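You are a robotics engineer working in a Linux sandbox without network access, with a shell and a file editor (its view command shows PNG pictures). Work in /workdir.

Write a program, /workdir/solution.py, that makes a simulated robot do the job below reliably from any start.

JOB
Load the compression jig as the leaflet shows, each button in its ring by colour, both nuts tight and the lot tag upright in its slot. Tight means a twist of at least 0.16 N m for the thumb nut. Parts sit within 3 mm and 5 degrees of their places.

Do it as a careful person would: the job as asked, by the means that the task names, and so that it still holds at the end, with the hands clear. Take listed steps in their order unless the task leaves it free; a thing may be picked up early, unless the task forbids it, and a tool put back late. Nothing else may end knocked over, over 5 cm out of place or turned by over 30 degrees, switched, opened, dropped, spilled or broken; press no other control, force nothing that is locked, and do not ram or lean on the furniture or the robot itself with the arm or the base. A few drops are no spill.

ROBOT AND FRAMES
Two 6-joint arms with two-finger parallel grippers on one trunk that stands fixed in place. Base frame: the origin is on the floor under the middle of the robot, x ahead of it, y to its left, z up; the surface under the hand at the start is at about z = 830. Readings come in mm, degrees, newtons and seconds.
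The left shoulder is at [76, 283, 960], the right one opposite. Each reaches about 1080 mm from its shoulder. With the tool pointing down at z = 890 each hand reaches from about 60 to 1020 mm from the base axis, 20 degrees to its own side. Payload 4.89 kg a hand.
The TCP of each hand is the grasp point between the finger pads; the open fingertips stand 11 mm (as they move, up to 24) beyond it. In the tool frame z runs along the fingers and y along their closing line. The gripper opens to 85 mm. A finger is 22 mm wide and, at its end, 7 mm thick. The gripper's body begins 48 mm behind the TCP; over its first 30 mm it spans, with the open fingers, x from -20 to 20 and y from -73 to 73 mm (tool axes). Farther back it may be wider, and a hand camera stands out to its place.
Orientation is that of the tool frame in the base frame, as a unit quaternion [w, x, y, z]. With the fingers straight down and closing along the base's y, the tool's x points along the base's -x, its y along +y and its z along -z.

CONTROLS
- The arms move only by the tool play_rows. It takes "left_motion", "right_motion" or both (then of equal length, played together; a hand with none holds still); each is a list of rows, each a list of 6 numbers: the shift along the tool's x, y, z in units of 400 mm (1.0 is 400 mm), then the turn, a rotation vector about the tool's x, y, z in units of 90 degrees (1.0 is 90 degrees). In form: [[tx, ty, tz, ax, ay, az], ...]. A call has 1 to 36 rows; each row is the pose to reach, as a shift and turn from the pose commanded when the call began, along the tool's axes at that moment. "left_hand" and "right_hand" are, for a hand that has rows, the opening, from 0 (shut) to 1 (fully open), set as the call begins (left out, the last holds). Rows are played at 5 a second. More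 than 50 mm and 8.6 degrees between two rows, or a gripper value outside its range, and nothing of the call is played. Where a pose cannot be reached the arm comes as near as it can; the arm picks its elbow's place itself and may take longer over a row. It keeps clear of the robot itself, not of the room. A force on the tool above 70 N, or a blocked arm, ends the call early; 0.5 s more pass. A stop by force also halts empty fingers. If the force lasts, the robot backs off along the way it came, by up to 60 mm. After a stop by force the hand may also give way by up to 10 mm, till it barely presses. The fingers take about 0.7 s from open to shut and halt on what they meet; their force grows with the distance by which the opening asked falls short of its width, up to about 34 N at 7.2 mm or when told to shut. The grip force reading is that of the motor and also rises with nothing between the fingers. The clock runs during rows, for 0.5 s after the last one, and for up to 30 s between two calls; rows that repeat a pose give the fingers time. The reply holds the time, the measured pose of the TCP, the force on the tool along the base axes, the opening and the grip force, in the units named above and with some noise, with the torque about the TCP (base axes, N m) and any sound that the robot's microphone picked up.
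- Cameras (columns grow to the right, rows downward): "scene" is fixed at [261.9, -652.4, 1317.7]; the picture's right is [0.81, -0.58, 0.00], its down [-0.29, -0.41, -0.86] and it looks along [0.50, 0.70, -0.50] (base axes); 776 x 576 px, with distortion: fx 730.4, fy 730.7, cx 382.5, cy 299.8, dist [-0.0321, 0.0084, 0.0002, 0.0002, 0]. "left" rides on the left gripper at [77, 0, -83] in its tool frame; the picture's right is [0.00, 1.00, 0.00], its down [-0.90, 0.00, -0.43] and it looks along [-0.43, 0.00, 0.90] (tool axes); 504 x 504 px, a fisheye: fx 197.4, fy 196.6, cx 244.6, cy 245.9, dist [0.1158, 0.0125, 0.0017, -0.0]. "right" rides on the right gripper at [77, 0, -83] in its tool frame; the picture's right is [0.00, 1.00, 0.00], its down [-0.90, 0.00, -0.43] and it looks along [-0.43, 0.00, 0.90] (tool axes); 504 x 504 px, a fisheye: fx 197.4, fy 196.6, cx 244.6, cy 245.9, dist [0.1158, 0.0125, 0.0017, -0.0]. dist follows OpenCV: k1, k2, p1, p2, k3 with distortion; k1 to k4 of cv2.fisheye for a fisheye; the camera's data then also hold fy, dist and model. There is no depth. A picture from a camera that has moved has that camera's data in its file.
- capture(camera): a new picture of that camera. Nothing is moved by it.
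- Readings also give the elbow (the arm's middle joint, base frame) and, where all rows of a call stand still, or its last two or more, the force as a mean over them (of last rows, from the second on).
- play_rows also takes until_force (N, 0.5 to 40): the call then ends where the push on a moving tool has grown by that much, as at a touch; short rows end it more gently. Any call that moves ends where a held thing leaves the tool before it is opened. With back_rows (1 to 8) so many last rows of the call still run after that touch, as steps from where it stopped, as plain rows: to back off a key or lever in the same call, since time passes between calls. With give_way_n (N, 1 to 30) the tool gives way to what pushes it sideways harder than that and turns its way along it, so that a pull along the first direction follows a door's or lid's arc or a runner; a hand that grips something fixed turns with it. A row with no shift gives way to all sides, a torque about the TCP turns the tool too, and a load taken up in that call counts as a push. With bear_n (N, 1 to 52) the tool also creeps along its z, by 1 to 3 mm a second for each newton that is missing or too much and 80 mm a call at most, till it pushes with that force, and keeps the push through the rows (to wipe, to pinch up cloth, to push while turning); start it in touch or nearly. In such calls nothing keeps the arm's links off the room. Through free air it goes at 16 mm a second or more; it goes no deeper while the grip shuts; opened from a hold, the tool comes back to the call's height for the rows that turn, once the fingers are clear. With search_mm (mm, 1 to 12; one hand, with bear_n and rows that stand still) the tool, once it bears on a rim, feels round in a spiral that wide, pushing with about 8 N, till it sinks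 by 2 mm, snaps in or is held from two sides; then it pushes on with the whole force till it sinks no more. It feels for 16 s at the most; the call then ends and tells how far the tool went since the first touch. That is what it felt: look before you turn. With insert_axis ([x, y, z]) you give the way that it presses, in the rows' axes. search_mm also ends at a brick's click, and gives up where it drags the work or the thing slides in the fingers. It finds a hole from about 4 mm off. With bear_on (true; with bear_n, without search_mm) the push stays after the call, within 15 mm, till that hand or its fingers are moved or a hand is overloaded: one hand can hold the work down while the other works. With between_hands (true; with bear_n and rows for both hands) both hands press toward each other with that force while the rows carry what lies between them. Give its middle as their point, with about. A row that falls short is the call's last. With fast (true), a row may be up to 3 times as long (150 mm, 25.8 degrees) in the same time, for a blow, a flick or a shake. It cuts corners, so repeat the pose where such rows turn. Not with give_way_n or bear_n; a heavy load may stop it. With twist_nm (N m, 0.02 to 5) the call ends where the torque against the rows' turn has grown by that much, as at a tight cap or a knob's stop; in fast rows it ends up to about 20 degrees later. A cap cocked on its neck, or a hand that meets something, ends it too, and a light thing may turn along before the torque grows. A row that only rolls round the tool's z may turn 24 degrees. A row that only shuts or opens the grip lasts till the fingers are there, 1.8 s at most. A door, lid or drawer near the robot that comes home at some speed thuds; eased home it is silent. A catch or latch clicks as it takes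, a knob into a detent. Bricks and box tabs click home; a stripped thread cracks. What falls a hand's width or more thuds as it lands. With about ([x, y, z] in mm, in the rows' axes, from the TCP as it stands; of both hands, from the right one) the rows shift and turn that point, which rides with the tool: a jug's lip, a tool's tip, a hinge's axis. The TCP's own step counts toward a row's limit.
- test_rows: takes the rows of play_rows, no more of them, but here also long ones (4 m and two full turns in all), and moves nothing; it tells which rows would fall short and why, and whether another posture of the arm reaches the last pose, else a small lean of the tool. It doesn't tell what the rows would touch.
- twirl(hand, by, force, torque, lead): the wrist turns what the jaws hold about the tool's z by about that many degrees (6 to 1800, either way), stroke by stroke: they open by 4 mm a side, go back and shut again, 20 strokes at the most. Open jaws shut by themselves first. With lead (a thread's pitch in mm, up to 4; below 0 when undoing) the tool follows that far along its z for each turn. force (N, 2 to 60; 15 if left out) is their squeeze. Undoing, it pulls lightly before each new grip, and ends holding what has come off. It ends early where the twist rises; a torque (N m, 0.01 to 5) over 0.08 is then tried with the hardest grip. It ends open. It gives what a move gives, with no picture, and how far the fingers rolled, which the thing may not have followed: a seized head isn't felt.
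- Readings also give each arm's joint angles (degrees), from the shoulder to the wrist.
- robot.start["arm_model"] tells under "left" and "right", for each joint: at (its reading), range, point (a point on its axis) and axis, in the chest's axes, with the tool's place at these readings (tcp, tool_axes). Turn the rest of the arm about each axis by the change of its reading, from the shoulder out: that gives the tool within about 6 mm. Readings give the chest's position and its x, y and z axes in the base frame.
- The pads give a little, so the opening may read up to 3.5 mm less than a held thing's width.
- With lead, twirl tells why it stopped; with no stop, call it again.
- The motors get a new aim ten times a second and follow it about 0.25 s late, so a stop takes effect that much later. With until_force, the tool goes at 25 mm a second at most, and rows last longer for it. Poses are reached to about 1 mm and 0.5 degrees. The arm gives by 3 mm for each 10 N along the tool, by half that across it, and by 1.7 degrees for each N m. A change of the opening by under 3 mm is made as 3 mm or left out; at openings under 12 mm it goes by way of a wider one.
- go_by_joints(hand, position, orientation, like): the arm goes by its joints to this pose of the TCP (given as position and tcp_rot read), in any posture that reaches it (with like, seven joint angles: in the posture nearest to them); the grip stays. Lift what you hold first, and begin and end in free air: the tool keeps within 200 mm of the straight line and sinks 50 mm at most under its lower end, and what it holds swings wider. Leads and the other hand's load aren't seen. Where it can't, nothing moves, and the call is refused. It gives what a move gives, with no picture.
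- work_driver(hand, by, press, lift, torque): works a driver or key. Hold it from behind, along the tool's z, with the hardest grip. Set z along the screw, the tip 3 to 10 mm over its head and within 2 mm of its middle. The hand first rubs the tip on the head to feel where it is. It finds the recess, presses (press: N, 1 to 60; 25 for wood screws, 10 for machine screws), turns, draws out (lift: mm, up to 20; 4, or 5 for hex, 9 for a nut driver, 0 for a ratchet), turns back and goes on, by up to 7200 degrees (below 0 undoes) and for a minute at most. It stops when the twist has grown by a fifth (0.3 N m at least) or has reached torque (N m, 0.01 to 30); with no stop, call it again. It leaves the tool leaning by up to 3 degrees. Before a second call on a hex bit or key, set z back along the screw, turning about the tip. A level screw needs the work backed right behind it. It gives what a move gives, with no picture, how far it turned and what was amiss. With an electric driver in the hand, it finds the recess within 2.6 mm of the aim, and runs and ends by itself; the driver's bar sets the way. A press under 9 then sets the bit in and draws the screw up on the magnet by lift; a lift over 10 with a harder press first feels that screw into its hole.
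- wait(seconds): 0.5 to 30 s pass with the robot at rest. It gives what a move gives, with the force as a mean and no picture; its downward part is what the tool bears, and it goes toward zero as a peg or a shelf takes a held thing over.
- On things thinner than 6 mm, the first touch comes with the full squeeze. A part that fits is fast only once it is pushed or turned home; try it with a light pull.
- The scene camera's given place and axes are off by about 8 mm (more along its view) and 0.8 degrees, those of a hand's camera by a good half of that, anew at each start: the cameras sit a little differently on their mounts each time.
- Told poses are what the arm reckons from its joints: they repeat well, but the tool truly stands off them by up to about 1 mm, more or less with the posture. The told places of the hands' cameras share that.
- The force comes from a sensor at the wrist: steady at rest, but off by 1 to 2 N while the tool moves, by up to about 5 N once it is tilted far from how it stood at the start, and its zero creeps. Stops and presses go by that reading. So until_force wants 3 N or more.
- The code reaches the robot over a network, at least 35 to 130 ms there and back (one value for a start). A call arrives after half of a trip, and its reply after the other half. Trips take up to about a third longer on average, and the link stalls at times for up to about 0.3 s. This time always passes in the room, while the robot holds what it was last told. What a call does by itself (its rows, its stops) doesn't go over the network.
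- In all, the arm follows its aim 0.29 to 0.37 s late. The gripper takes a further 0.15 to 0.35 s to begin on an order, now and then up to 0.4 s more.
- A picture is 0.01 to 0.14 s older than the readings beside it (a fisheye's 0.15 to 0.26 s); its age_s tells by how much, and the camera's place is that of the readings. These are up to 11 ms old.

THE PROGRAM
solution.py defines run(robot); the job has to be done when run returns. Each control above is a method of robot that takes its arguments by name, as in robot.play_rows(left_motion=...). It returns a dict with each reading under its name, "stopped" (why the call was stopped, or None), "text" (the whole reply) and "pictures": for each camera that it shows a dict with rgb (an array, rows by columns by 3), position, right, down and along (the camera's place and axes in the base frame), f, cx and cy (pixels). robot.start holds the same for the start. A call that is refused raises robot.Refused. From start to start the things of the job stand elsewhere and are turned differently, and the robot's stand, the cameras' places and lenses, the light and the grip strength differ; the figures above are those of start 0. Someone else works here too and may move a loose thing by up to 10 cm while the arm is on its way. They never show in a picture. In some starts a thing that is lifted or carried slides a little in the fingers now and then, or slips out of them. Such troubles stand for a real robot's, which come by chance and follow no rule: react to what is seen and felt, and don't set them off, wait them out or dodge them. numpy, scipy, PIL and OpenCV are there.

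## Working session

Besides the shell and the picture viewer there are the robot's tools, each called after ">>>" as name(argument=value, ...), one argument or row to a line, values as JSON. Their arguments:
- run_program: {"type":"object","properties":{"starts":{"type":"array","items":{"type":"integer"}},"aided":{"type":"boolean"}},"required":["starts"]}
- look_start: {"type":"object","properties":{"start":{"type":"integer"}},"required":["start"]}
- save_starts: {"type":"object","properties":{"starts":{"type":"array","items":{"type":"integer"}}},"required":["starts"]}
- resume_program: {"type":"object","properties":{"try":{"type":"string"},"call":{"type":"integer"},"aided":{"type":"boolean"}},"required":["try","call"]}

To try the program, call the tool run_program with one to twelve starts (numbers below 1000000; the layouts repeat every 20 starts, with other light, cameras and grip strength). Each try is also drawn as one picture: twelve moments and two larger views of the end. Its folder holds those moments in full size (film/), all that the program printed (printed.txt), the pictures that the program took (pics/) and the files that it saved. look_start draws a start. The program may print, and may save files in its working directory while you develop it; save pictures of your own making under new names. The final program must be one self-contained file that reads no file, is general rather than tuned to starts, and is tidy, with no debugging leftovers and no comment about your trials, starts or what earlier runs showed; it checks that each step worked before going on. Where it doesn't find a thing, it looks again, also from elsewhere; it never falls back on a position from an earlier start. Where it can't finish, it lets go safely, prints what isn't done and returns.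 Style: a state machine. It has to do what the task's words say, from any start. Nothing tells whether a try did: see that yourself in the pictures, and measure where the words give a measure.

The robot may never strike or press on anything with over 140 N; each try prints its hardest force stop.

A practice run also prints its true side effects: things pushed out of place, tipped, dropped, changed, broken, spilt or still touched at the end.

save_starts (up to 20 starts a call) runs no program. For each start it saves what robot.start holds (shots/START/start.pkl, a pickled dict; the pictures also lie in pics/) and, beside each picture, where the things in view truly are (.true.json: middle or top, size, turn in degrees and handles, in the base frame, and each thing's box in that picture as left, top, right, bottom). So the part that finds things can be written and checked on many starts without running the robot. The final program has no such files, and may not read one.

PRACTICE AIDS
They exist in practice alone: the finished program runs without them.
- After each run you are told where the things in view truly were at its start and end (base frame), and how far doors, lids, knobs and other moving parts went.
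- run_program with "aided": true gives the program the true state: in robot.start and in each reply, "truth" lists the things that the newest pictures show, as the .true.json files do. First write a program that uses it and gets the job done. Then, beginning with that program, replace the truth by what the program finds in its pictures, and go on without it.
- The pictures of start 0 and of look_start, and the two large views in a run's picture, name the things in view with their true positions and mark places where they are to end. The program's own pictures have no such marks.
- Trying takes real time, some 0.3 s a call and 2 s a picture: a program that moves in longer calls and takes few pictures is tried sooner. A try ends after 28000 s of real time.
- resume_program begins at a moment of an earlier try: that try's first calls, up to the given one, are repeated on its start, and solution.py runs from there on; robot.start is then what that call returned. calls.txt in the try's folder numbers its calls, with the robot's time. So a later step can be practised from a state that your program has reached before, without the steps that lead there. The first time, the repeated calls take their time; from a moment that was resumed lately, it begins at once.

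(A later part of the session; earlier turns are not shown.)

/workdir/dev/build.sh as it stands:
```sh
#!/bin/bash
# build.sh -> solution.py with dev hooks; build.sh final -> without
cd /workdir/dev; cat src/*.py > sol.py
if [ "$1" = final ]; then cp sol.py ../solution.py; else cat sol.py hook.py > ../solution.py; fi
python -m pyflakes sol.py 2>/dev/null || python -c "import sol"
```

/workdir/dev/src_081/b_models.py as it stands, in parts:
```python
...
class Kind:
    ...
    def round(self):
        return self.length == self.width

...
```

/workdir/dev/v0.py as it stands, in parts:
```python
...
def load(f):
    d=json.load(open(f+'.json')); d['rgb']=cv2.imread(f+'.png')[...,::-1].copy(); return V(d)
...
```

View /workdir/runs/081_start154/film.png

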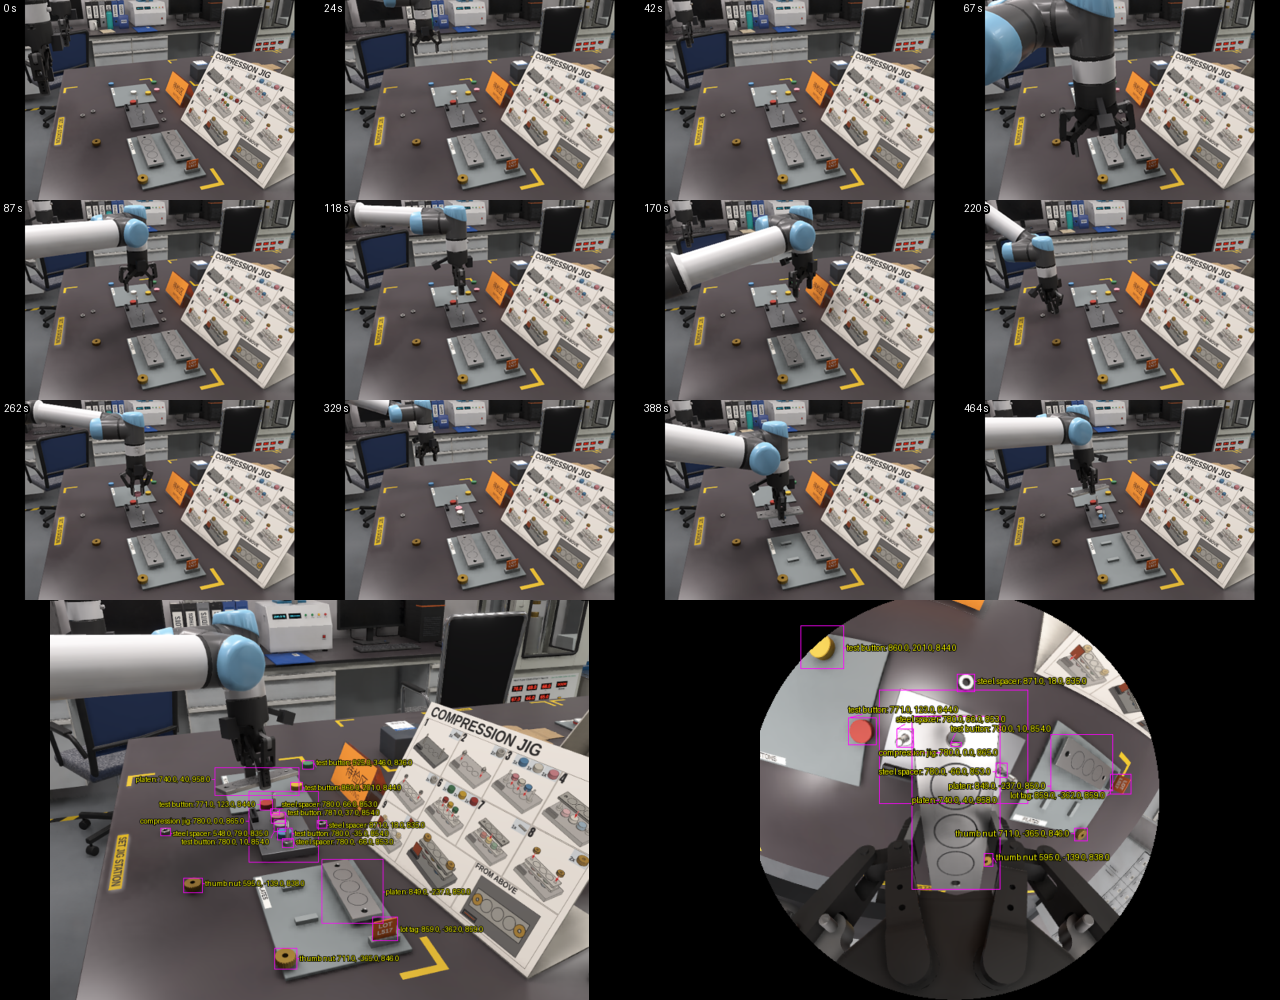

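```bash
cd /workdir; ls runs/081_start154 runs/081_start154/pics | head -150 | tr '\n' ' '; echo; sed -n 150,245p runs/081_start154/calls.txt | cut -c1-260
```

```text
runs/081_start154: calls.txt film film.png pics printed.txt solution.py  runs/081_start154/pics: 000_left.json 000_left.png 000_right.json 000_right.png 000_scene.json 000_scene.png 004_left.json 004_left.png 006_left.json 006_left.png 009_left.json 009_left.png 011_left.json 011_left.png 014_left.json 014_left.png 016_left.json 016_left.png 019_left.json 019_left.png 021_left.json 021_left.png 023_left.json 023_left.png 026_left.json 026_left.png 029_left.json 029_left.png 031_left.json 031_left.png 035_right.json 035_right.png 038_right.json 038_right.png 040_right.json 040_right.png 043_right.json 043_right.png 045_right.json 045_right.png 048_right.json 048_right.png 050_right.json 050_right.png 053_right.json 053_right.png 055_right.json 055_right.png 058_right.json 058_right.png 060_right.json 060_right.png 063_right.json 063_right.png 067_right.json 067_right.png 069_right.json 069_right.png 072_right.json 072_right.png 074_right.json 074_right.png 077_right.json 077_right.png 082_left.json 082_left.png 085_left.json 085_left.png 087_left.json 087_left.png 090_left.json 090_left.png 092_left.json 092_left.png 098_right.json 098_right.png 100_right.json 100_right.png 107_right.json 107_right.png 116_left.json 116_left.png 118_left.json 118_left.png 125_left.json 125_left.png 132_left.json 132_left.png 134_left.json 134_left.png 142_left.json 142_left.png 148_left.json 148_left.png 151_left.json 151_left.png 153_left.json 153_left.png 155_left.json 155_left.png 162_left.json 162_left.png 169_left.json 169_left.png 171_left.json 171_left.png 173_left.json 173_left.png 176_left.json 176_left.png 182_left.json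 182_left.png 189_left.json 189_left.png 191_left.json 191_left.png 195_right.json 195_right.png 197_right.json 197_right.png 205_right.json 205_right.png 210_right.json 210_right.png 220_right.json 220_right.png 229_right.json 229_right.png 237_right.json 237_right.png 247_right.json 247_right.png 256_right.json 256_right.png 265_right.json 265_right.png 
150 343.8 s capture
151 344.9 s play_rows
152 348.6 s play_rows
153 350.3 s play_rows
154 351.7 s play_rows
155 355.0 s play_rows
156 355.0 s capture
157 359.3 s play_rows
158 359.3 s capture
159 363.9 s play_rows
160 367.8 s play_rows
161 367.8 s capture
162 372.9 s play_rows
163 372.9 s capture
164 375.4 s play_rows
165 380.7 s play_rows
166 382.5 s play_rows
167 383.8 s play_rows
168 387.9 s play_rows
169 392.5 s play_rows
170 392.6 s capture
171 397.1 s play_rows
172 398.1 s play_rows
173 399.4 s play_rows
174 400.4 s play_rows
175 400.4 s capture
176 401.6 s play_rows
177 402.6 s play_rows
178 403.9 s play_rows
179 404.9 s play_rows
180 406.0 s play_rows
181 407.2 s play_rows
182 408.1 s play_rows
183 409.1 s play_rows
184 409.2 s capture
185 410.3 s play_rows
186 411.3 s play_rows
187 412.6 s play_rows
188 413.6 s play_rows
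189 414.7 s play_rows
190 415.9 s play_rows
191 416.8 s play_rows
192 417.9 s play_rows
193 417.9 s capture
194 419.0 s play_rows
195 420.1 s play_rows
196 421.3 s play_rows
197 422.4 s play_rows
198 423.4 s play_rows
199 424.7 s play_rows
200 425.7 s play_rows
201 425.8 s capture
202 426.9 s play_rows
203 427.9 s play_rows
204 429.2 s play_rows
205 430.0 s play_rows
206 431.1 s play_rows
207 432.1 s play_rows
208 433.4 s play_rows
209 434.5 s play_rows
210 434.6 s capture
211 435.7 s play_rows
212 436.7 s play_rows
213 438.0 s play_rows
214 439.1 s play_rows
215 440.1 s play_rows
216 441.4 s play_rows
217 442.2 s play_rows
218 443.3 s play_rows
219 443.3 s capture
220 444.4 s play_rows
221 445.5 s play_rows
222 446.7 s play_rows
223 448.0 s play_rows
224 449.0 s play_rows
225 450.3 s play_rows
226 451.1 s play_rows
227 452.2 s play_rows
228 452.2 s capture
229 453.3 s play_rows
230 454.4 s play_rows
231 455.6 s play_rows
232 456.7 s play_rows
233 457.7 s play_rows
234 458.6 s play_rows
235 459.6 s play_rows
236 460.7 s play_rows
237 461.8 s play_rows
238 462.8 s play_rows
239 463.9 s play_rows
```

```bash
cd /workdir && cat dev/src/g_hand.py
```

```text
# ------------------------------------------------------------------- hands

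class Setback(Exception):
    """A step has not gone as planned."""


OVERHEAD = BENCH + 136
LOOKOUT = BENCH + 210
ROW_LIMIT = 36
TOUCH = 4.0

# The arm: both long links stretched, the wrist's sideways offset, its link, and the tool.
ARM_SPAN, WRIST_ASIDE, WRIST_LINK, TOOL_LENGTH = 817.0, 127.0, 100.0, 242.0
ELBOW_ROOM = 430.0  # nearer to the shoulder than this, the arm can't fold enough for a leaning tool
HAND_ROOM = 140.0  # what the other hand takes up around its parking place


class Hand:
    """One arm with its gripper and its camera."""

    def __init__(self, robot, name):
        self.robot = robot
        self.name = name
        self.side = 1 if name == "left" else -1
        self.reading = robot.start
        self.shoulder = np.add(robot.start["chest position"], robot.start["arm_model"][name]["point"][0])
        self.home = Pose.downward(430, 400 * self.side, LOOKOUT + 40)
        self.eye = Eye(self.pose, robot.start["pictures"][name])

    def read(self, name):
        return self.reading[f"{self.name}_{name}"]

    @property
    def pose(self):
        w, x, y, z = self.read("tcp_rot")
        return Pose(self.read("position"), Rotation.from_quat([x, y, z, w]).as_matrix())

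    @property
    def opening(self):
        return float(self.read("grip_width"))

    def grips(self, kind, on_edge=False):
        """Whether such a part may be between the fingers, if perhaps askew; one on its edge also by its faces."""
        return self.opening > (kind.height - 1.2 if on_edge else max(1, kind.width - 8))

    def holds(self, kind):
        """Whether the fingers stand as far apart as such a part is wide."""
        return self.grips(kind) and -3.5 < self.opening - kind.width < 2.5

    def spare_reach(self, pose):
        """How much farther than this pose the arm could go, till it is stretched or meets the parked hand."""
        wrist = pose.apply((0, 0, -TOOL_LENGTH)) - self.shoulder
        outward = unit(wrist * (1, 1, 0))
        link = unit(np.array([-pose.R[2, 2], pose.R[:, 2] @ outward]))
        ahead = np.sqrt(max(gap(wrist, (0, 0)) ** 2 - WRIST_ASIDE ** 2, 0))
        stretch = np.linalg.norm((ahead, wrist[2]) - WRIST_LINK * link)
        return min(ARM_SPAN - stretch, gap(pose.p, self.home.p * (1, -1, 1)) - HAND_ROOM)

    def reaches(self, pose):
        return self.spare_reach(pose) > 6

    def nearest(self, pose):
        """The pose, leaning outward and then drawn back as far as it is out of reach."""
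        outward = unit((pose.p - self.shoulder) * (1, 1, 0))
        while not self.reaches(pose):
            lean = np.cross(outward, UP) * (pose.tilt < 40)
            pose = pose.nudged(np.r_[-outward, lean])
        return pose

    def play(self, poses, opening=None, **options):
        """Run through the poses; gives whether a touch that was asked for ended that."""
        steps = [self.pose.inverse() @ pose for pose in poses]
        options[f"{self.name}_motion"] = [
            [*(step.p / 400), *(Rotation.from_matrix(step.R).as_rotvec(degrees=True) / 90)] for step in steps]
        if opening is not None:
            options[f"{self.name}_hand"] = float(np.clip(opening / 85, 0, 1))
        self.reading = self.robot.play_rows(**options)
        stopped = self.reading["stopped"]
        if stopped and "as was asked" not in stopped and "search_mm" not in options:
            raise Setback(stopped)
        return bool(stopped)

    def move(self, goal, opening=None, settle=1, **options):
        """Go straight to the goal, easing in and out."""
        start = self.pose
        twist = start.twist_to(goal)
        count = int(1.5 * max(np.linalg.norm(twist[:3]) / 45, np.linalg.norm(twist[3:]) / 8.2)) + 1
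        if count + settle > ROW_LIMIT:
            return (self.move(start.nudged(twist / 2), opening, 0, **options)
                    or self.move(goal, None, settle, **options))
        shares = np.arange(1, count + 1) / count
        poses = [start.nudged(twist * s * s * (3 - 2 * s)) for s in shares]
        return self.play(poses + [goal] * settle, opening, **options)

    def feel(self, goal, settle=1):
        """Go slowly to the goal; gives whether a touch came first."""
        return self.move(goal, settle=settle, until_force=TOUCH)

    def rise(self, z):
        if self.pose.p[2] < z - 2:
            self.move(self.nearest(self.pose.at_height(z)), settle=0)

    def travel(self, goal, opening=None, settle=3):
        """Rise to the goal's height or the clear one, and go across to the goal."""
        self.rise(min(goal.p[2], OVERHEAD))
        if abs(goal.yaw - self.pose.yaw) > 150:
            self.move(Pose.downward(*(self.pose.p + goal.p) / 2, (self.pose.yaw + goal.yaw) / 2), settle=0)
        self.move(self.nearest(goal), opening, settle)

    def park(self):
        if gap(self.pose.p, self.home.p) > 10:
            self.travel(self.home, settle=0)

    def grip(self, opening):
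        self.play([self.pose] * 3, opening)

    def press(self, force, **options):
        """Push straight down until nothing gives, then take the push off."""
        rows = 2 if "search_mm" in options else 30
        self.play([self.pose] * rows, bear_n=force, insert_axis=list(-UP @ self.pose.R), **options)
        if "search_mm" not in options:
            self.move(self.pose.shifted(0.25 * force * UP))

    def pinch(self):
        """Shut the fingers with their tips on the surface."""
        self.play([self.pose] * 8, bear_n=3)
        self.play([self.pose] * 6, 0, bear_n=3)

    def catch_thread(self):
        """Press the held nut onto its post and turn it; gives whether it then resists a pull."""
        self.play([self.pose] * 8, bear_n=5, give_way_n=2)
        self.play([self.pose @ Pose.level(0, 0, 0, angle) for angle in (15, 30, 45, 60)], bear_n=5)
        resting = self.pose
        self.move(resting.shifted(6 * UP), settle=2, until_force=8)
        caught = self.pose.p[2] < resting.p[2] + 2
        if caught:
            self.play([self.pose] * 8, bear_n=5, give_way_n=2)
        return caught

    def twirl(self, by):
        """Turn the nut between the fingers, on or off; gives whether it has come tight, or off."""
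        self.reading = self.robot.twirl(hand=self.name, by=by, force=20, torque=NUT_TORQUE * (1 + (by < 0)),
                                        lead=float(np.copysign(THREAD_PITCH, by)))
        return ("torque asked for" if by > 0 else "come off") in (self.reading["stopped"] or "")

    def look(self):
        picture = self.robot.capture(camera=self.name)["pictures"][self.name]
        return View(self.eye, picture, self.pose.p, self.opening)

    def look_from(self, point, z, yaw, opening=85):
        self.travel(Pose.downward(point[0], point[1], z, yaw), opening)
        return self.look()

    def look_around(self, point, yaws):
        """Close views of a point from several sides, the nearest side first."""
        ordered = sorted(yaws, reverse=self.pose.yaw > np.mean(yaws))
        return [self.look_from(point, OVERHEAD, yaw) for yaw in ordered]


@dataclass
class Plan:
    """A hand, its grasp for a part, and whether that grasp leads on to the seat."""
    hand: Hand
    grasp: Pose
    direct: bool
```

```bash
cd /workdir && cat dev/mk.sh; cat dev/hook.py | head -80; python - <<'EOF'
import json,glob,numpy as np,os
for f in sorted(glob.glob('runs/081_start154/pics/*_right.json'))[-16:]:
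    c=json.load(open(f)); r,dn,al=(np.array(c[k]) for k in('right','down','along'))
    x=-0.9*dn-0.43*al; z=-0.43*dn+0.9*al; tcp=np.array(c['position'])-77*x+83*z
    print(os.path.basename(f),tcp.round(1),'x',x.round(2),'z',z.round(2),'yaw',np.degrees(np.arctan2(-x[1],-x[0])).round(1))
EOF
```

```text
#!/bin/bash
# mk.sh RUN TODO LOST [exp] : resume solution
cd /workdir/dev; ./build.sh; (cat sol.py hook.py res.py; echo "RUN='$1'; TODO=$2; LOST=$3"; cat ${4:-exp8.py}) > ../solution.py


# ===== dev hooks =====
import pickle as _pk, time as _tm, traceback as _tb
np.set_printoptions(precision=1,suppress=True,linewidth=200)
_CAP=1100; _LOG=[]; _F=open('trace.txt','w'); _S={'state':'','job':None,'truth':None}
def _p(*a): print(*a,file=_F,flush=True)
class _Robot:
    def __init__(s,r): s.r=r; s.start=r.start; s.Refused=r.Refused; s.n=0
    def __getattr__(s,name):
        def call(**k):
            if s.n>=_CAP or _tm.process_time()>1500: raise SystemExit('dev cap reached')
            out=getattr(s.r,name)(**k); s.n+=1
            if name=='capture': _S['pic']=out['pictures'][k['camera']]; _S['truth']=out.get('truth')
            else:
                h=k.get('hand') or ('left' if 'left_motion' in k else 'right'); st=out['stopped'] or ''
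                _p('   %d %s %s'%(s.n,name[:5],h[0]),np.array(out[h+'_position']),'w',out[h+'_grip_width'],'F',np.array(out[h+'_contact_force']),{a:b for a,b in k.items() if a in('bear_n','search_mm','until_force')} or '',out.get('fingers rolled',''),'TOUCH' if 'as was asked' in st else st[:200])
            return out
        return call
_look=Hand.look
def _look2(self):
    v=_look(self); j=_S['job']; v.n=len(_LOG)
    _LOG.append(dict(hand=self.name,pic={k:x for k,x in _S['pic'].items() if k!='rgb'},p=self.pose.p,opening=self.opening,state=_S['state'],step=j.steps.index(j.step) if j.step else -1,truth=_S['truth'],call=j.robot.n,
        held=None if j.held is None else (j.held.p.copy(),j.held.R.copy()),kind=j.part and j.part.kind.name))
    return v
Hand.look=_look2
def _f(s): return 'None' if s is None else '%s %s %s tilt %.0f yaw %.1f s %.2f'%(s.kind.name,s.colour or '',s.middle,s.pose.tilt,s.pose.yaw,s.score)
def _wrap(name):
    f=getattr(Job,name)
    def g(self):
        _S['state']=name; _p('== %s [%s] view %d cpu %.0f'%(name.upper(),self.step,len(_LOG),_tm.process_time()))
        try: return f(self)
        except Setback as e: _p('!! SETBACK',e); raise
        finally:
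            if name in('survey','search'):
                if self.bench.jig: _p('  jig',self.bench.jig.p,'%.2f'%self.bench.jig.yaw)
                for s in self.bench.stock: _p('  stock',_f(s))
            if name=='find' and self.step.kind is PLATEN: _p('  part',_f(self.part))
            if name in('pick','carry') and self.held is not None: _p('  held',self.held.p,'tilt %.1f'%self.held.tilt)
    setattr(Job,name,g)
for _s in State:
    if _s is not State.DONE: _wrap(_s.name.lower())
def _trace(name):
    f=globals()[name]
    def g(*a,**k):
        r=f(*a,**k)
        if _S['state'] not in('survey','search'): _p('    %s ->'%name,_f(r))
        return r
    globals()[name]=g
for _n in('identify_round','identify_tag','locate_held','locate_seated'): _trace(_n)
_jip=Job.track_jig
def _jip2(self,views):
    j=self.bench.jig; sp=support(views,LOADED_JIG.outline,j,within=1.5); r=_jip(self,views)
    _p('    jig %s %.2f'%(r,sp),self.bench.jig.p[:2],'%.2f'%self.bench.jig.yaw,'truth',[(t['centre'],t['tilt']) for t in _S['truth'] or [] if gap(t['centre'],views[0].tool.p)<25 and t['centre'][2]>POST_TOP]); return r
Job.track_jig=_jip2
def run(robot):
    j=Job(_Robot(robot)); _S['job']=j
    try: j.run()
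    finally:
        _p('END cpu %.0f'%_tm.process_time())
        _pk.dump(dict(log=_LOG,eyes={h.name:[(m.p,m.R) for m in(h.eye.told_mount,h.eye.mount)] for h in j.hands},jig=j.bench.jig and (j.bench.jig.p,j.bench.jig.R)),open('log.pkl','wb'))
072_right.json [780.    1.6 967.1] x [-0.08 -0.99 -0.  ] z [ 0.  0. -1.] yaw 85.3
074_right.json [ 739.9   41.6 1007.3] x [-0.86 -0.5  -0.  ] z [ 0.  0. -1.] yaw 30.0
077_right.json [740.  -37.5 947.6] x [-0.87  0.5   0.  ] z [-0.  0. -1.] yaw -29.8
098_right.json [862.4 -49.5 967.2] x [-0.64  0.76 -0.01] z [ 0.02  0.   -1.  ] yaw -49.8
100_right.json [863.8 -50.8 967.5] x [-0.64 -0.77 -0.02] z [ 0.01  0.01 -1.  ] yaw 50.3
107_right.json [779.9  66.4 943.4] x [-0.01  1.   -0.  ] z [ 0.01 -0.   -1.  ] yaw -89.3
195_right.json [ 760.5 -239.2  967.2] x [-0.64 -0.77 -0.  ] z [ 0. -0. -1.] yaw 50.1
197_right.json [ 760.6 -239.5  967.3] x [-0.65  0.76  0.  ] z [-0.  0. -1.] yaw -49.7
205_right.json [7.497e+02 5.000e-01 9.320e+02] x [ 0.01 -1.    0.  ] z [-0. -0. -1.] yaw 90.4
210_right.json [766.3   4.8 931. ] x [0.95 0.3  0.01] z [ 0.01 -0.01 -1.  ] yaw -162.7
220_right.json [762.6   6.5 931.1] x [0.95 0.3  0.01] z [ 0.02 -0.03 -1.  ] yaw -162.2
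229_right.json [759.8   6.8 932. ] x [0.95 0.31 0.01] z [ 0.03 -0.05 -1.  ] yaw -161.7
237_right.json [756.6   8.3 929.2] x [0.94 0.32 0.01] z [ 0.03 -0.06 -0.99] yaw -161.2
247_right.json [753.5   9.  930.6] x [0.94 0.33 0.01] z [ 0.04 -0.08 -0.99] yaw -160.7
256_right.json [750.3  10.1 931.3] x [0.94 0.34 0.01] z [ 0.04 -0.1  -0.99] yaw -160.2
265_right.json [747.8  11.8 931.9] x [0.94 0.35 0.  ] z [ 0.05 -0.12 -0.99] yaw -159.7
```

```bash
cd /workdir; grep -n "YAW_LIMIT" dev/src/*.py
```

```text
dev/src/a_geometry.py:41:YAW_LIMIT = 115.0
dev/src/f_bench.py:135:    return [way for way in (yaw, yaw - np.copysign(180, yaw)) if abs(way) < YAW_LIMIT]
dev/src/h_job.py:495:        poses = [pose for pose in poses if abs(pose.yaw) < YAW_LIMIT and hand.reaches(pose.shifted(lift))]
```

```bash
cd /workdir
cat > solution.py <<'EOF'
import numpy as np
def run(robot):
    s=robot.start
    print({k:v for k,v in s.items() if k.startswith('right')})
    print(s.get('text'))
    try: print(s['arm_model']['right']['range'], s['arm_model']['right']['at'])
    except Exception as e: print(e)
    for sign in (-1,1):
        r=robot.play_rows(right_motion=[[0,0,0,0,0,sign*0.08*i] for i in range(1,5)])
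        print(sign,r['stopped'],r['text'])
EOF
sed -n 1,140p dev/src/a_geometry.py; cat dev/res.py
```

```text
"""Load the compression jig as its leaflet shows.

The program is a state machine (see Job). It surveys the bench with the hand
cameras, calibrates them on the engraved rings, and then takes each step of the
leaflet through FIND, PICK, CARRY, FIT and CHECK. Lengths are in mm and angles
in degrees, in the robot's base frame unless said otherwise.
"""
import contextlib
import functools
import itertools
from collections import Counter
from dataclasses import dataclass, field
from enum import Enum, auto

import cv2
import numpy as np
from scipy.spatial.transform import Rotation

# Heights of the surfaces.
BENCH = 830.0
TRAY = BENCH + 8.0
BASE_TOP = BENCH + 18.0
SLOT_TOP = BENCH + 30.0
POST_TOP = BENCH + 71.0

# The jig, in its own frame: x along the rings, the slot at the (-x, -y) corner.
RING_PITCH = 36.0
RING_RADIUS = 15.85
POST_X = 66.0
SLOT_XY = (-62.0, -46.0)
THREAD_PITCH = 1.25
NUT_TRAVEL = 8.5  # from where a nut rests on its post down to the platen
NUT_TORQUE = 0.28  # N m; tight is 0.16 or more

# Colours as red, green and blue at any brightness; the buttons' as they look in a slight glare.
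BENCH_COLOUR = (1.07, 1.0, 1.015)
BUTTON_COLOURS = {"pink": (1.36, 1.0, 1.06), "white": (1.02, 1.0, 0.97), "blue": (0.75, 1.0, 1.23),
                  "red": (2.35, 1.0, 0.89), "yellow": (1.17, 1.0, 0.52), "green": (0.66, 1.0, 0.76)}

FINGER_WIDTH = 22.0
YAW_LIMIT = 115.0
STEEP = 75.0  # a round part that tilts more than this stands on its edge

UP = np.array([0.0, 0.0, 1.0])


# ---------------------------------------------------------------- geometry

def unit(v):
    return v / (np.linalg.norm(v, axis=-1, keepdims=True) + 1e-12)


def turn(vector):
    """Rotation matrix of a rotation vector in degrees."""
    return Rotation.from_rotvec(np.asarray(vector, float), degrees=True).as_matrix()


def wrap(angle, period=360.0):
    return (angle + period / 2) % period - period / 2


def heading(angle):
    return np.array([np.cos(np.radians(angle)), np.sin(np.radians(angle)), 0.0])


def gap(a, b):
    """Distance of two points as seen from above."""
    return float(np.hypot(a[0] - b[0], a[1] - b[1]))


class Pose:
    """A rigid frame: rotation R and origin p."""

    def __init__(self, p=(0, 0, 0), R=np.eye(3)):
        self.p = np.array(p, float)
        self.R = np.array(R, float)

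    @staticmethod
    def level(x, y, z, yaw=0.0):
        return Pose((x, y, z), turn(UP * yaw))

    @staticmethod
    def downward(x, y, z, yaw=0.0):
        """The tool pointing down; at yaw 0 its camera is on the robot's side."""
        return Pose((x, y, z), turn(UP * yaw) @ np.diag([-1.0, 1.0, -1.0]))

    def __matmul__(self, other):
        return Pose(self.R @ other.p + self.p, self.R @ other.R)

    def inverse(self):
        return Pose(-self.R.T @ self.p, self.R.T)

    def apply(self, points):
        return np.asarray(points, float) @ self.R.T + self.p

    def local(self, points):
        return (np.asarray(points, float) - self.p) @ self.R

    def shifted(self, by):
        return Pose(self.p + by, self.R)

    def at_height(self, z):
        return Pose((self.p[0], self.p[1], z), self.R)

    def nudged(self, twist):
        """Shifted by twist[:3] and turned about its own origin by twist[3:]."""
        return Pose(self.p + twist[:3], turn(twist[3:]) @ self.R)

    def twist_to(self, other):
        rotation = Rotation.from_matrix(other.R @ self.R.T)
        return np.r_[other.p - self.p, rotation.as_rotvec(degrees=True)]

    @property
    def yaw(self):
        return float(np.degrees(np.arctan2(-self.R[0, 1], self.R[1, 1])))

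    @property
    def tilt(self):
        """The angle of the z axis from the vertical, up or down."""
        return float(np.degrees(np.arccos(min(1.0, abs(self.R[2, 2])))))


HALF_TURN = Pose.level(0, 0, 0, 180)



# ===== resume helper (dev) =====
import pickle as _pk2
def resumed(robot,run):
    D=_pk2.load(open('/workdir/runs/%s/log.pkl'%run,'rb')); n=int(run.split('start')[-1])
    S=_pk2.load(open('/workdir/shots/%d/start.pkl'%(n%20),'rb'))
    now=dict(robot.start); robot.start=S
    j=Job(robot); robot.start=now
    r=robot.wait(seconds=0.5)
    for h in j.hands:
        h.reading=r; h.eye.told_mount,h.eye.mount=[Pose(*m) for m in D['eyes'][h.name]]; h.eye.calibrated=True
    j.bench.jig=Pose(*D['jig'])
    return j
def truth(robot,hand,name):
    c=robot.capture(camera=hand.name)
    return [(t['centre'],t['tilt'],t['yaw']) for t in c['truth'] if name in t['name']]
def dump(j):
    _pk2.dump(dict(log=_LOG,eyes={h.name:[(m.p,m.R) for m in(h.eye.told_mount,h.eye.mount)] for h in j.hands},jig=(j.bench.jig.p,j.bench.jig.R)),open('log.pkl','wb'))
def rl_survey(j,run):
    import glob,os
    d='/workdir/runs/'+run; D=_pk2.load(open(d+'/log.pkl','rb')); log=D['log']
    files=sorted([f for f in glob.glob(d+'/pics/*.png') if not os.path.basename(f).startswith('000_')],key=lambda f:int(os.path.basename(f).split('_')[0])); files=files[len(files)-len(log):]
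    eyes={h.name:h.eye for h in j.hands}
    for e,f in zip(log,files):
        if e['state']=='survey' and e['p'][2]>1030: j.bench.views.append(View(eyes[e['hand']],dict(e['pic'],rgb=cv2.imread(f)[...,::-1]),e['p'],e['opening']))
    T=__import__('json').load(open('/workdir/shots/%d/pics/000_scene.true.json'%(int(run.split('start')[-1])%20)))['things']
    xs=[t['centre'][0] for t in T]; j.bench.front,j.bench.back=min(xs),max(xs)
```

>>> resume_program(
  try="081_start154",
  call=171,
  aided=true,
)

```text
start 154: the program ran to its end; ended at 399 s after 2 calls; force stops 0; side effects: sj plate0 is still touched; picture: runs/082_start154/film.png
truly, at the start (base frame, mm): compression jig middle [780.0, 0.0, 865.0], turned -90.0 degrees; steel spacer middle [871.0, 18.0, 835.0], turned -82.0 degrees; steel spacer middle [548.0, 79.0, 835.0], turned -80.0 degrees; test button middle [914.0, 242.0, 836.0], turned -167.0 degrees; test button middle [792.0, 228.0, 844.0], turned -89.0 degrees; test button middle [698.0, 391.0, 836.0], turned 9.0 degrees; platen middle [761.0, -239.0, 850.0], turned -89.0 degrees; steel spacer middle [592.0, 104.0, 835.0], turned -45.0 degrees; steel spacer middle [864.0, -51.0, 835.0], turned 102.0 degrees; test button middle [771.0, 123.0, 844.0], turned -79.0 degrees; test button middle [860.0, 201.0, 844.0], turned 23.0 degrees; test button middle [925.0, 346.0, 836.0], turned 25.0 degrees; platen middle [849.0, -237.0, 850.0], turned -89.0 degrees; lot tag middle [859.0, -362.0, 859.0], turned 1.0 degrees; thumb nut middle [595.0, -139.0, 838.0], turned -3.0 degrees; thumb nut middle [711.0, -365.0, 846.0], turned -111.0 degrees
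truly, at the end (base frame, mm): compression jig middle [780.0, 0.0, 865.0], turned -90.0 degrees; steel spacer middle [871.0, 18.0, 835.0], turned -82.0 degrees; steel spacer middle [548.0, 79.0, 835.0], turned -80.0 degrees; test button middle [781.0, 37.0, 854.0], turned 73.0 degrees; test button middle [780.0, 1.0, 854.0], turned 151.0 degrees; test button middle [780.0, -35.0, 854.0], turned -40.0 degrees; platen middle [767.0, 3.0, 921.0], turned 168.0 degrees; steel spacer middle [780.0, -66.0, 853.0], turned -174.0 degrees; steel spacer middle [780.0, 66.0, 853.0], turned 2.0 degrees; test button middle [771.0, 123.0, 844.0], turned -79.0 degrees; test button middle [860.0, 201.0, 844.0], turned 23.0 degrees; test button middle [925.0, 346.0, 836.0], turned 25.0 degrees; platen middle [849.0, -237.0, 850.0], turned -89.0 degrees; lot tag middle [859.0, -362.0, 859.0], turned 1.0 degrees; thumb nut middle [595.0, -139.0, 838.0], turned -3.0 degrees; thumb nut middle [711.0, -365.0, 846.0], turned -111.0 degrees
_elbow: [-74.0, 369.0, 1360.0]
right_position: [768.0, 2.4, 930.8]
right_tcp_rot: [0.0, 0.989, 0.145, 0.002]
right_contact_force: [-0.1, 0.1, -5.6]
right_moment: [-0.04, -0.03, 0.0]
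right_grip_width: 50.0
right_grip_force: 21.0
right_joint angles: [21.5, 49.9, 0.0, 49.0, 99.2, 90.0, -175.3]
right_elbow: [360.1, -294.1, 1234.1]
right hand out of reach, approached as far as the arm can: row 19 (row 19: joint 6 at its end (1 is at the shoulder); short by 2.0 mm and 4.0 degrees)
right joints allow a turn about the tool's z of: [350.0, 0.0]
chest position: [0.0, 0.1, 960.0]
chest axes: [[1.0, 0.0, -0.0001], [0.0, 1.0, 0.0], [0.0001, 0.0, 1.0]]
[[-170.0, 170.0], [-95.0, 112.0], [0.0, 0.0], [2.0, 164.0], [-66.0, 273.0], [-170.0, 170.0], [-175.0, 175.0]] [4.93, -4.66, 0.0, 98.69, 94.07, 89.96, 4.96]
-1 None t: 397.9
left_position: [431.1, 400.3, 1080.5]
left_tcp_rot: [-0.001, 0.001, 1.0, 0.0]
left_contact_force: [-0.1, 0.0, 1.3]
left_moment: [-0.03, 0.0, -0.01]
left_grip_width: 85.2
left_grip_force: 0.2
left_joint angles: [-18.1, -19.7, 0.0, 115.1, 95.3, 90.0, -18.2]
left_elbow: [-74.0, 369.0, 1360.0]
right_position: [768.0, 2.3, 930.8]
right_tcp_rot: [0.0, 0.989, 0.145, 0.002]
right_contact_force: [-0.2, 0.4, -5.5]
right_moment: [-0.07, -0.04, 0.0]
right_grip_width: 50.0
right_grip_force: 20.7
right_joint angles: [21.5, 49.9, 0.0, 49.1, 99.2, 90.0, -175.2]
right_elbow: [360.1, -294.1, 1234.1]
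right hand out of reach, approached as far as the arm can: row 1 (row 1: joint 6 at its end (1 is at the shoulder); short by 1.0 mm and 7.0 degrees)
right joints allow a turn about the tool's z of: [350.0, 0.0]
chest position: [0.0, 0.1, 960.0]
chest axes: [[1.0, 0.0, -0.0001], [0.0, 1.0, 0.0], [0.0001, 0.0, 1.0]]
1 None t: 399.4
left_position: [431.1, 400.3, 1080.5]
left_tcp_rot: [-0.001, 0.001, 1.0, 0.0]
left_contact_force: [-0.4, 0.0, 1.5]
left_moment: [-0.04, -0.05, 0.0]
left_grip_width: 85.2
left_grip_force: 0.0
left_joint angles: [-18.1, -19.7, 0.0, 115.1, 95.3, 90.0, -18.2]
left_elbow: [-74.0, 369.0, 1360.0]
right_position: [767.7, 2.6, 930.5]
right_tcp_rot: [0.0, 0.995, -0.103, 0.001]
right_contact_force: [-0.4, 0.5, -5.8]
right_moment: [-0.07, -0.09, 0.0]
right_grip_width: 50.0
right_grip_force: 20.6
right_joint angles: [21.5, 49.9, 0.0, 49.0, 99.1, 90.0, -146.7]
right_elbow: [360.1, -294.1, 1234.1]
right joints allow a turn about the tool's z of: [320.0, -20.0]
chest position: [0.0, 0.1, 960.0]
chest axes: [[1.0, 0.0, -0.0001], [0.0, 1.0, 0.0], [0.0001, 0.0, 1.0]]
```

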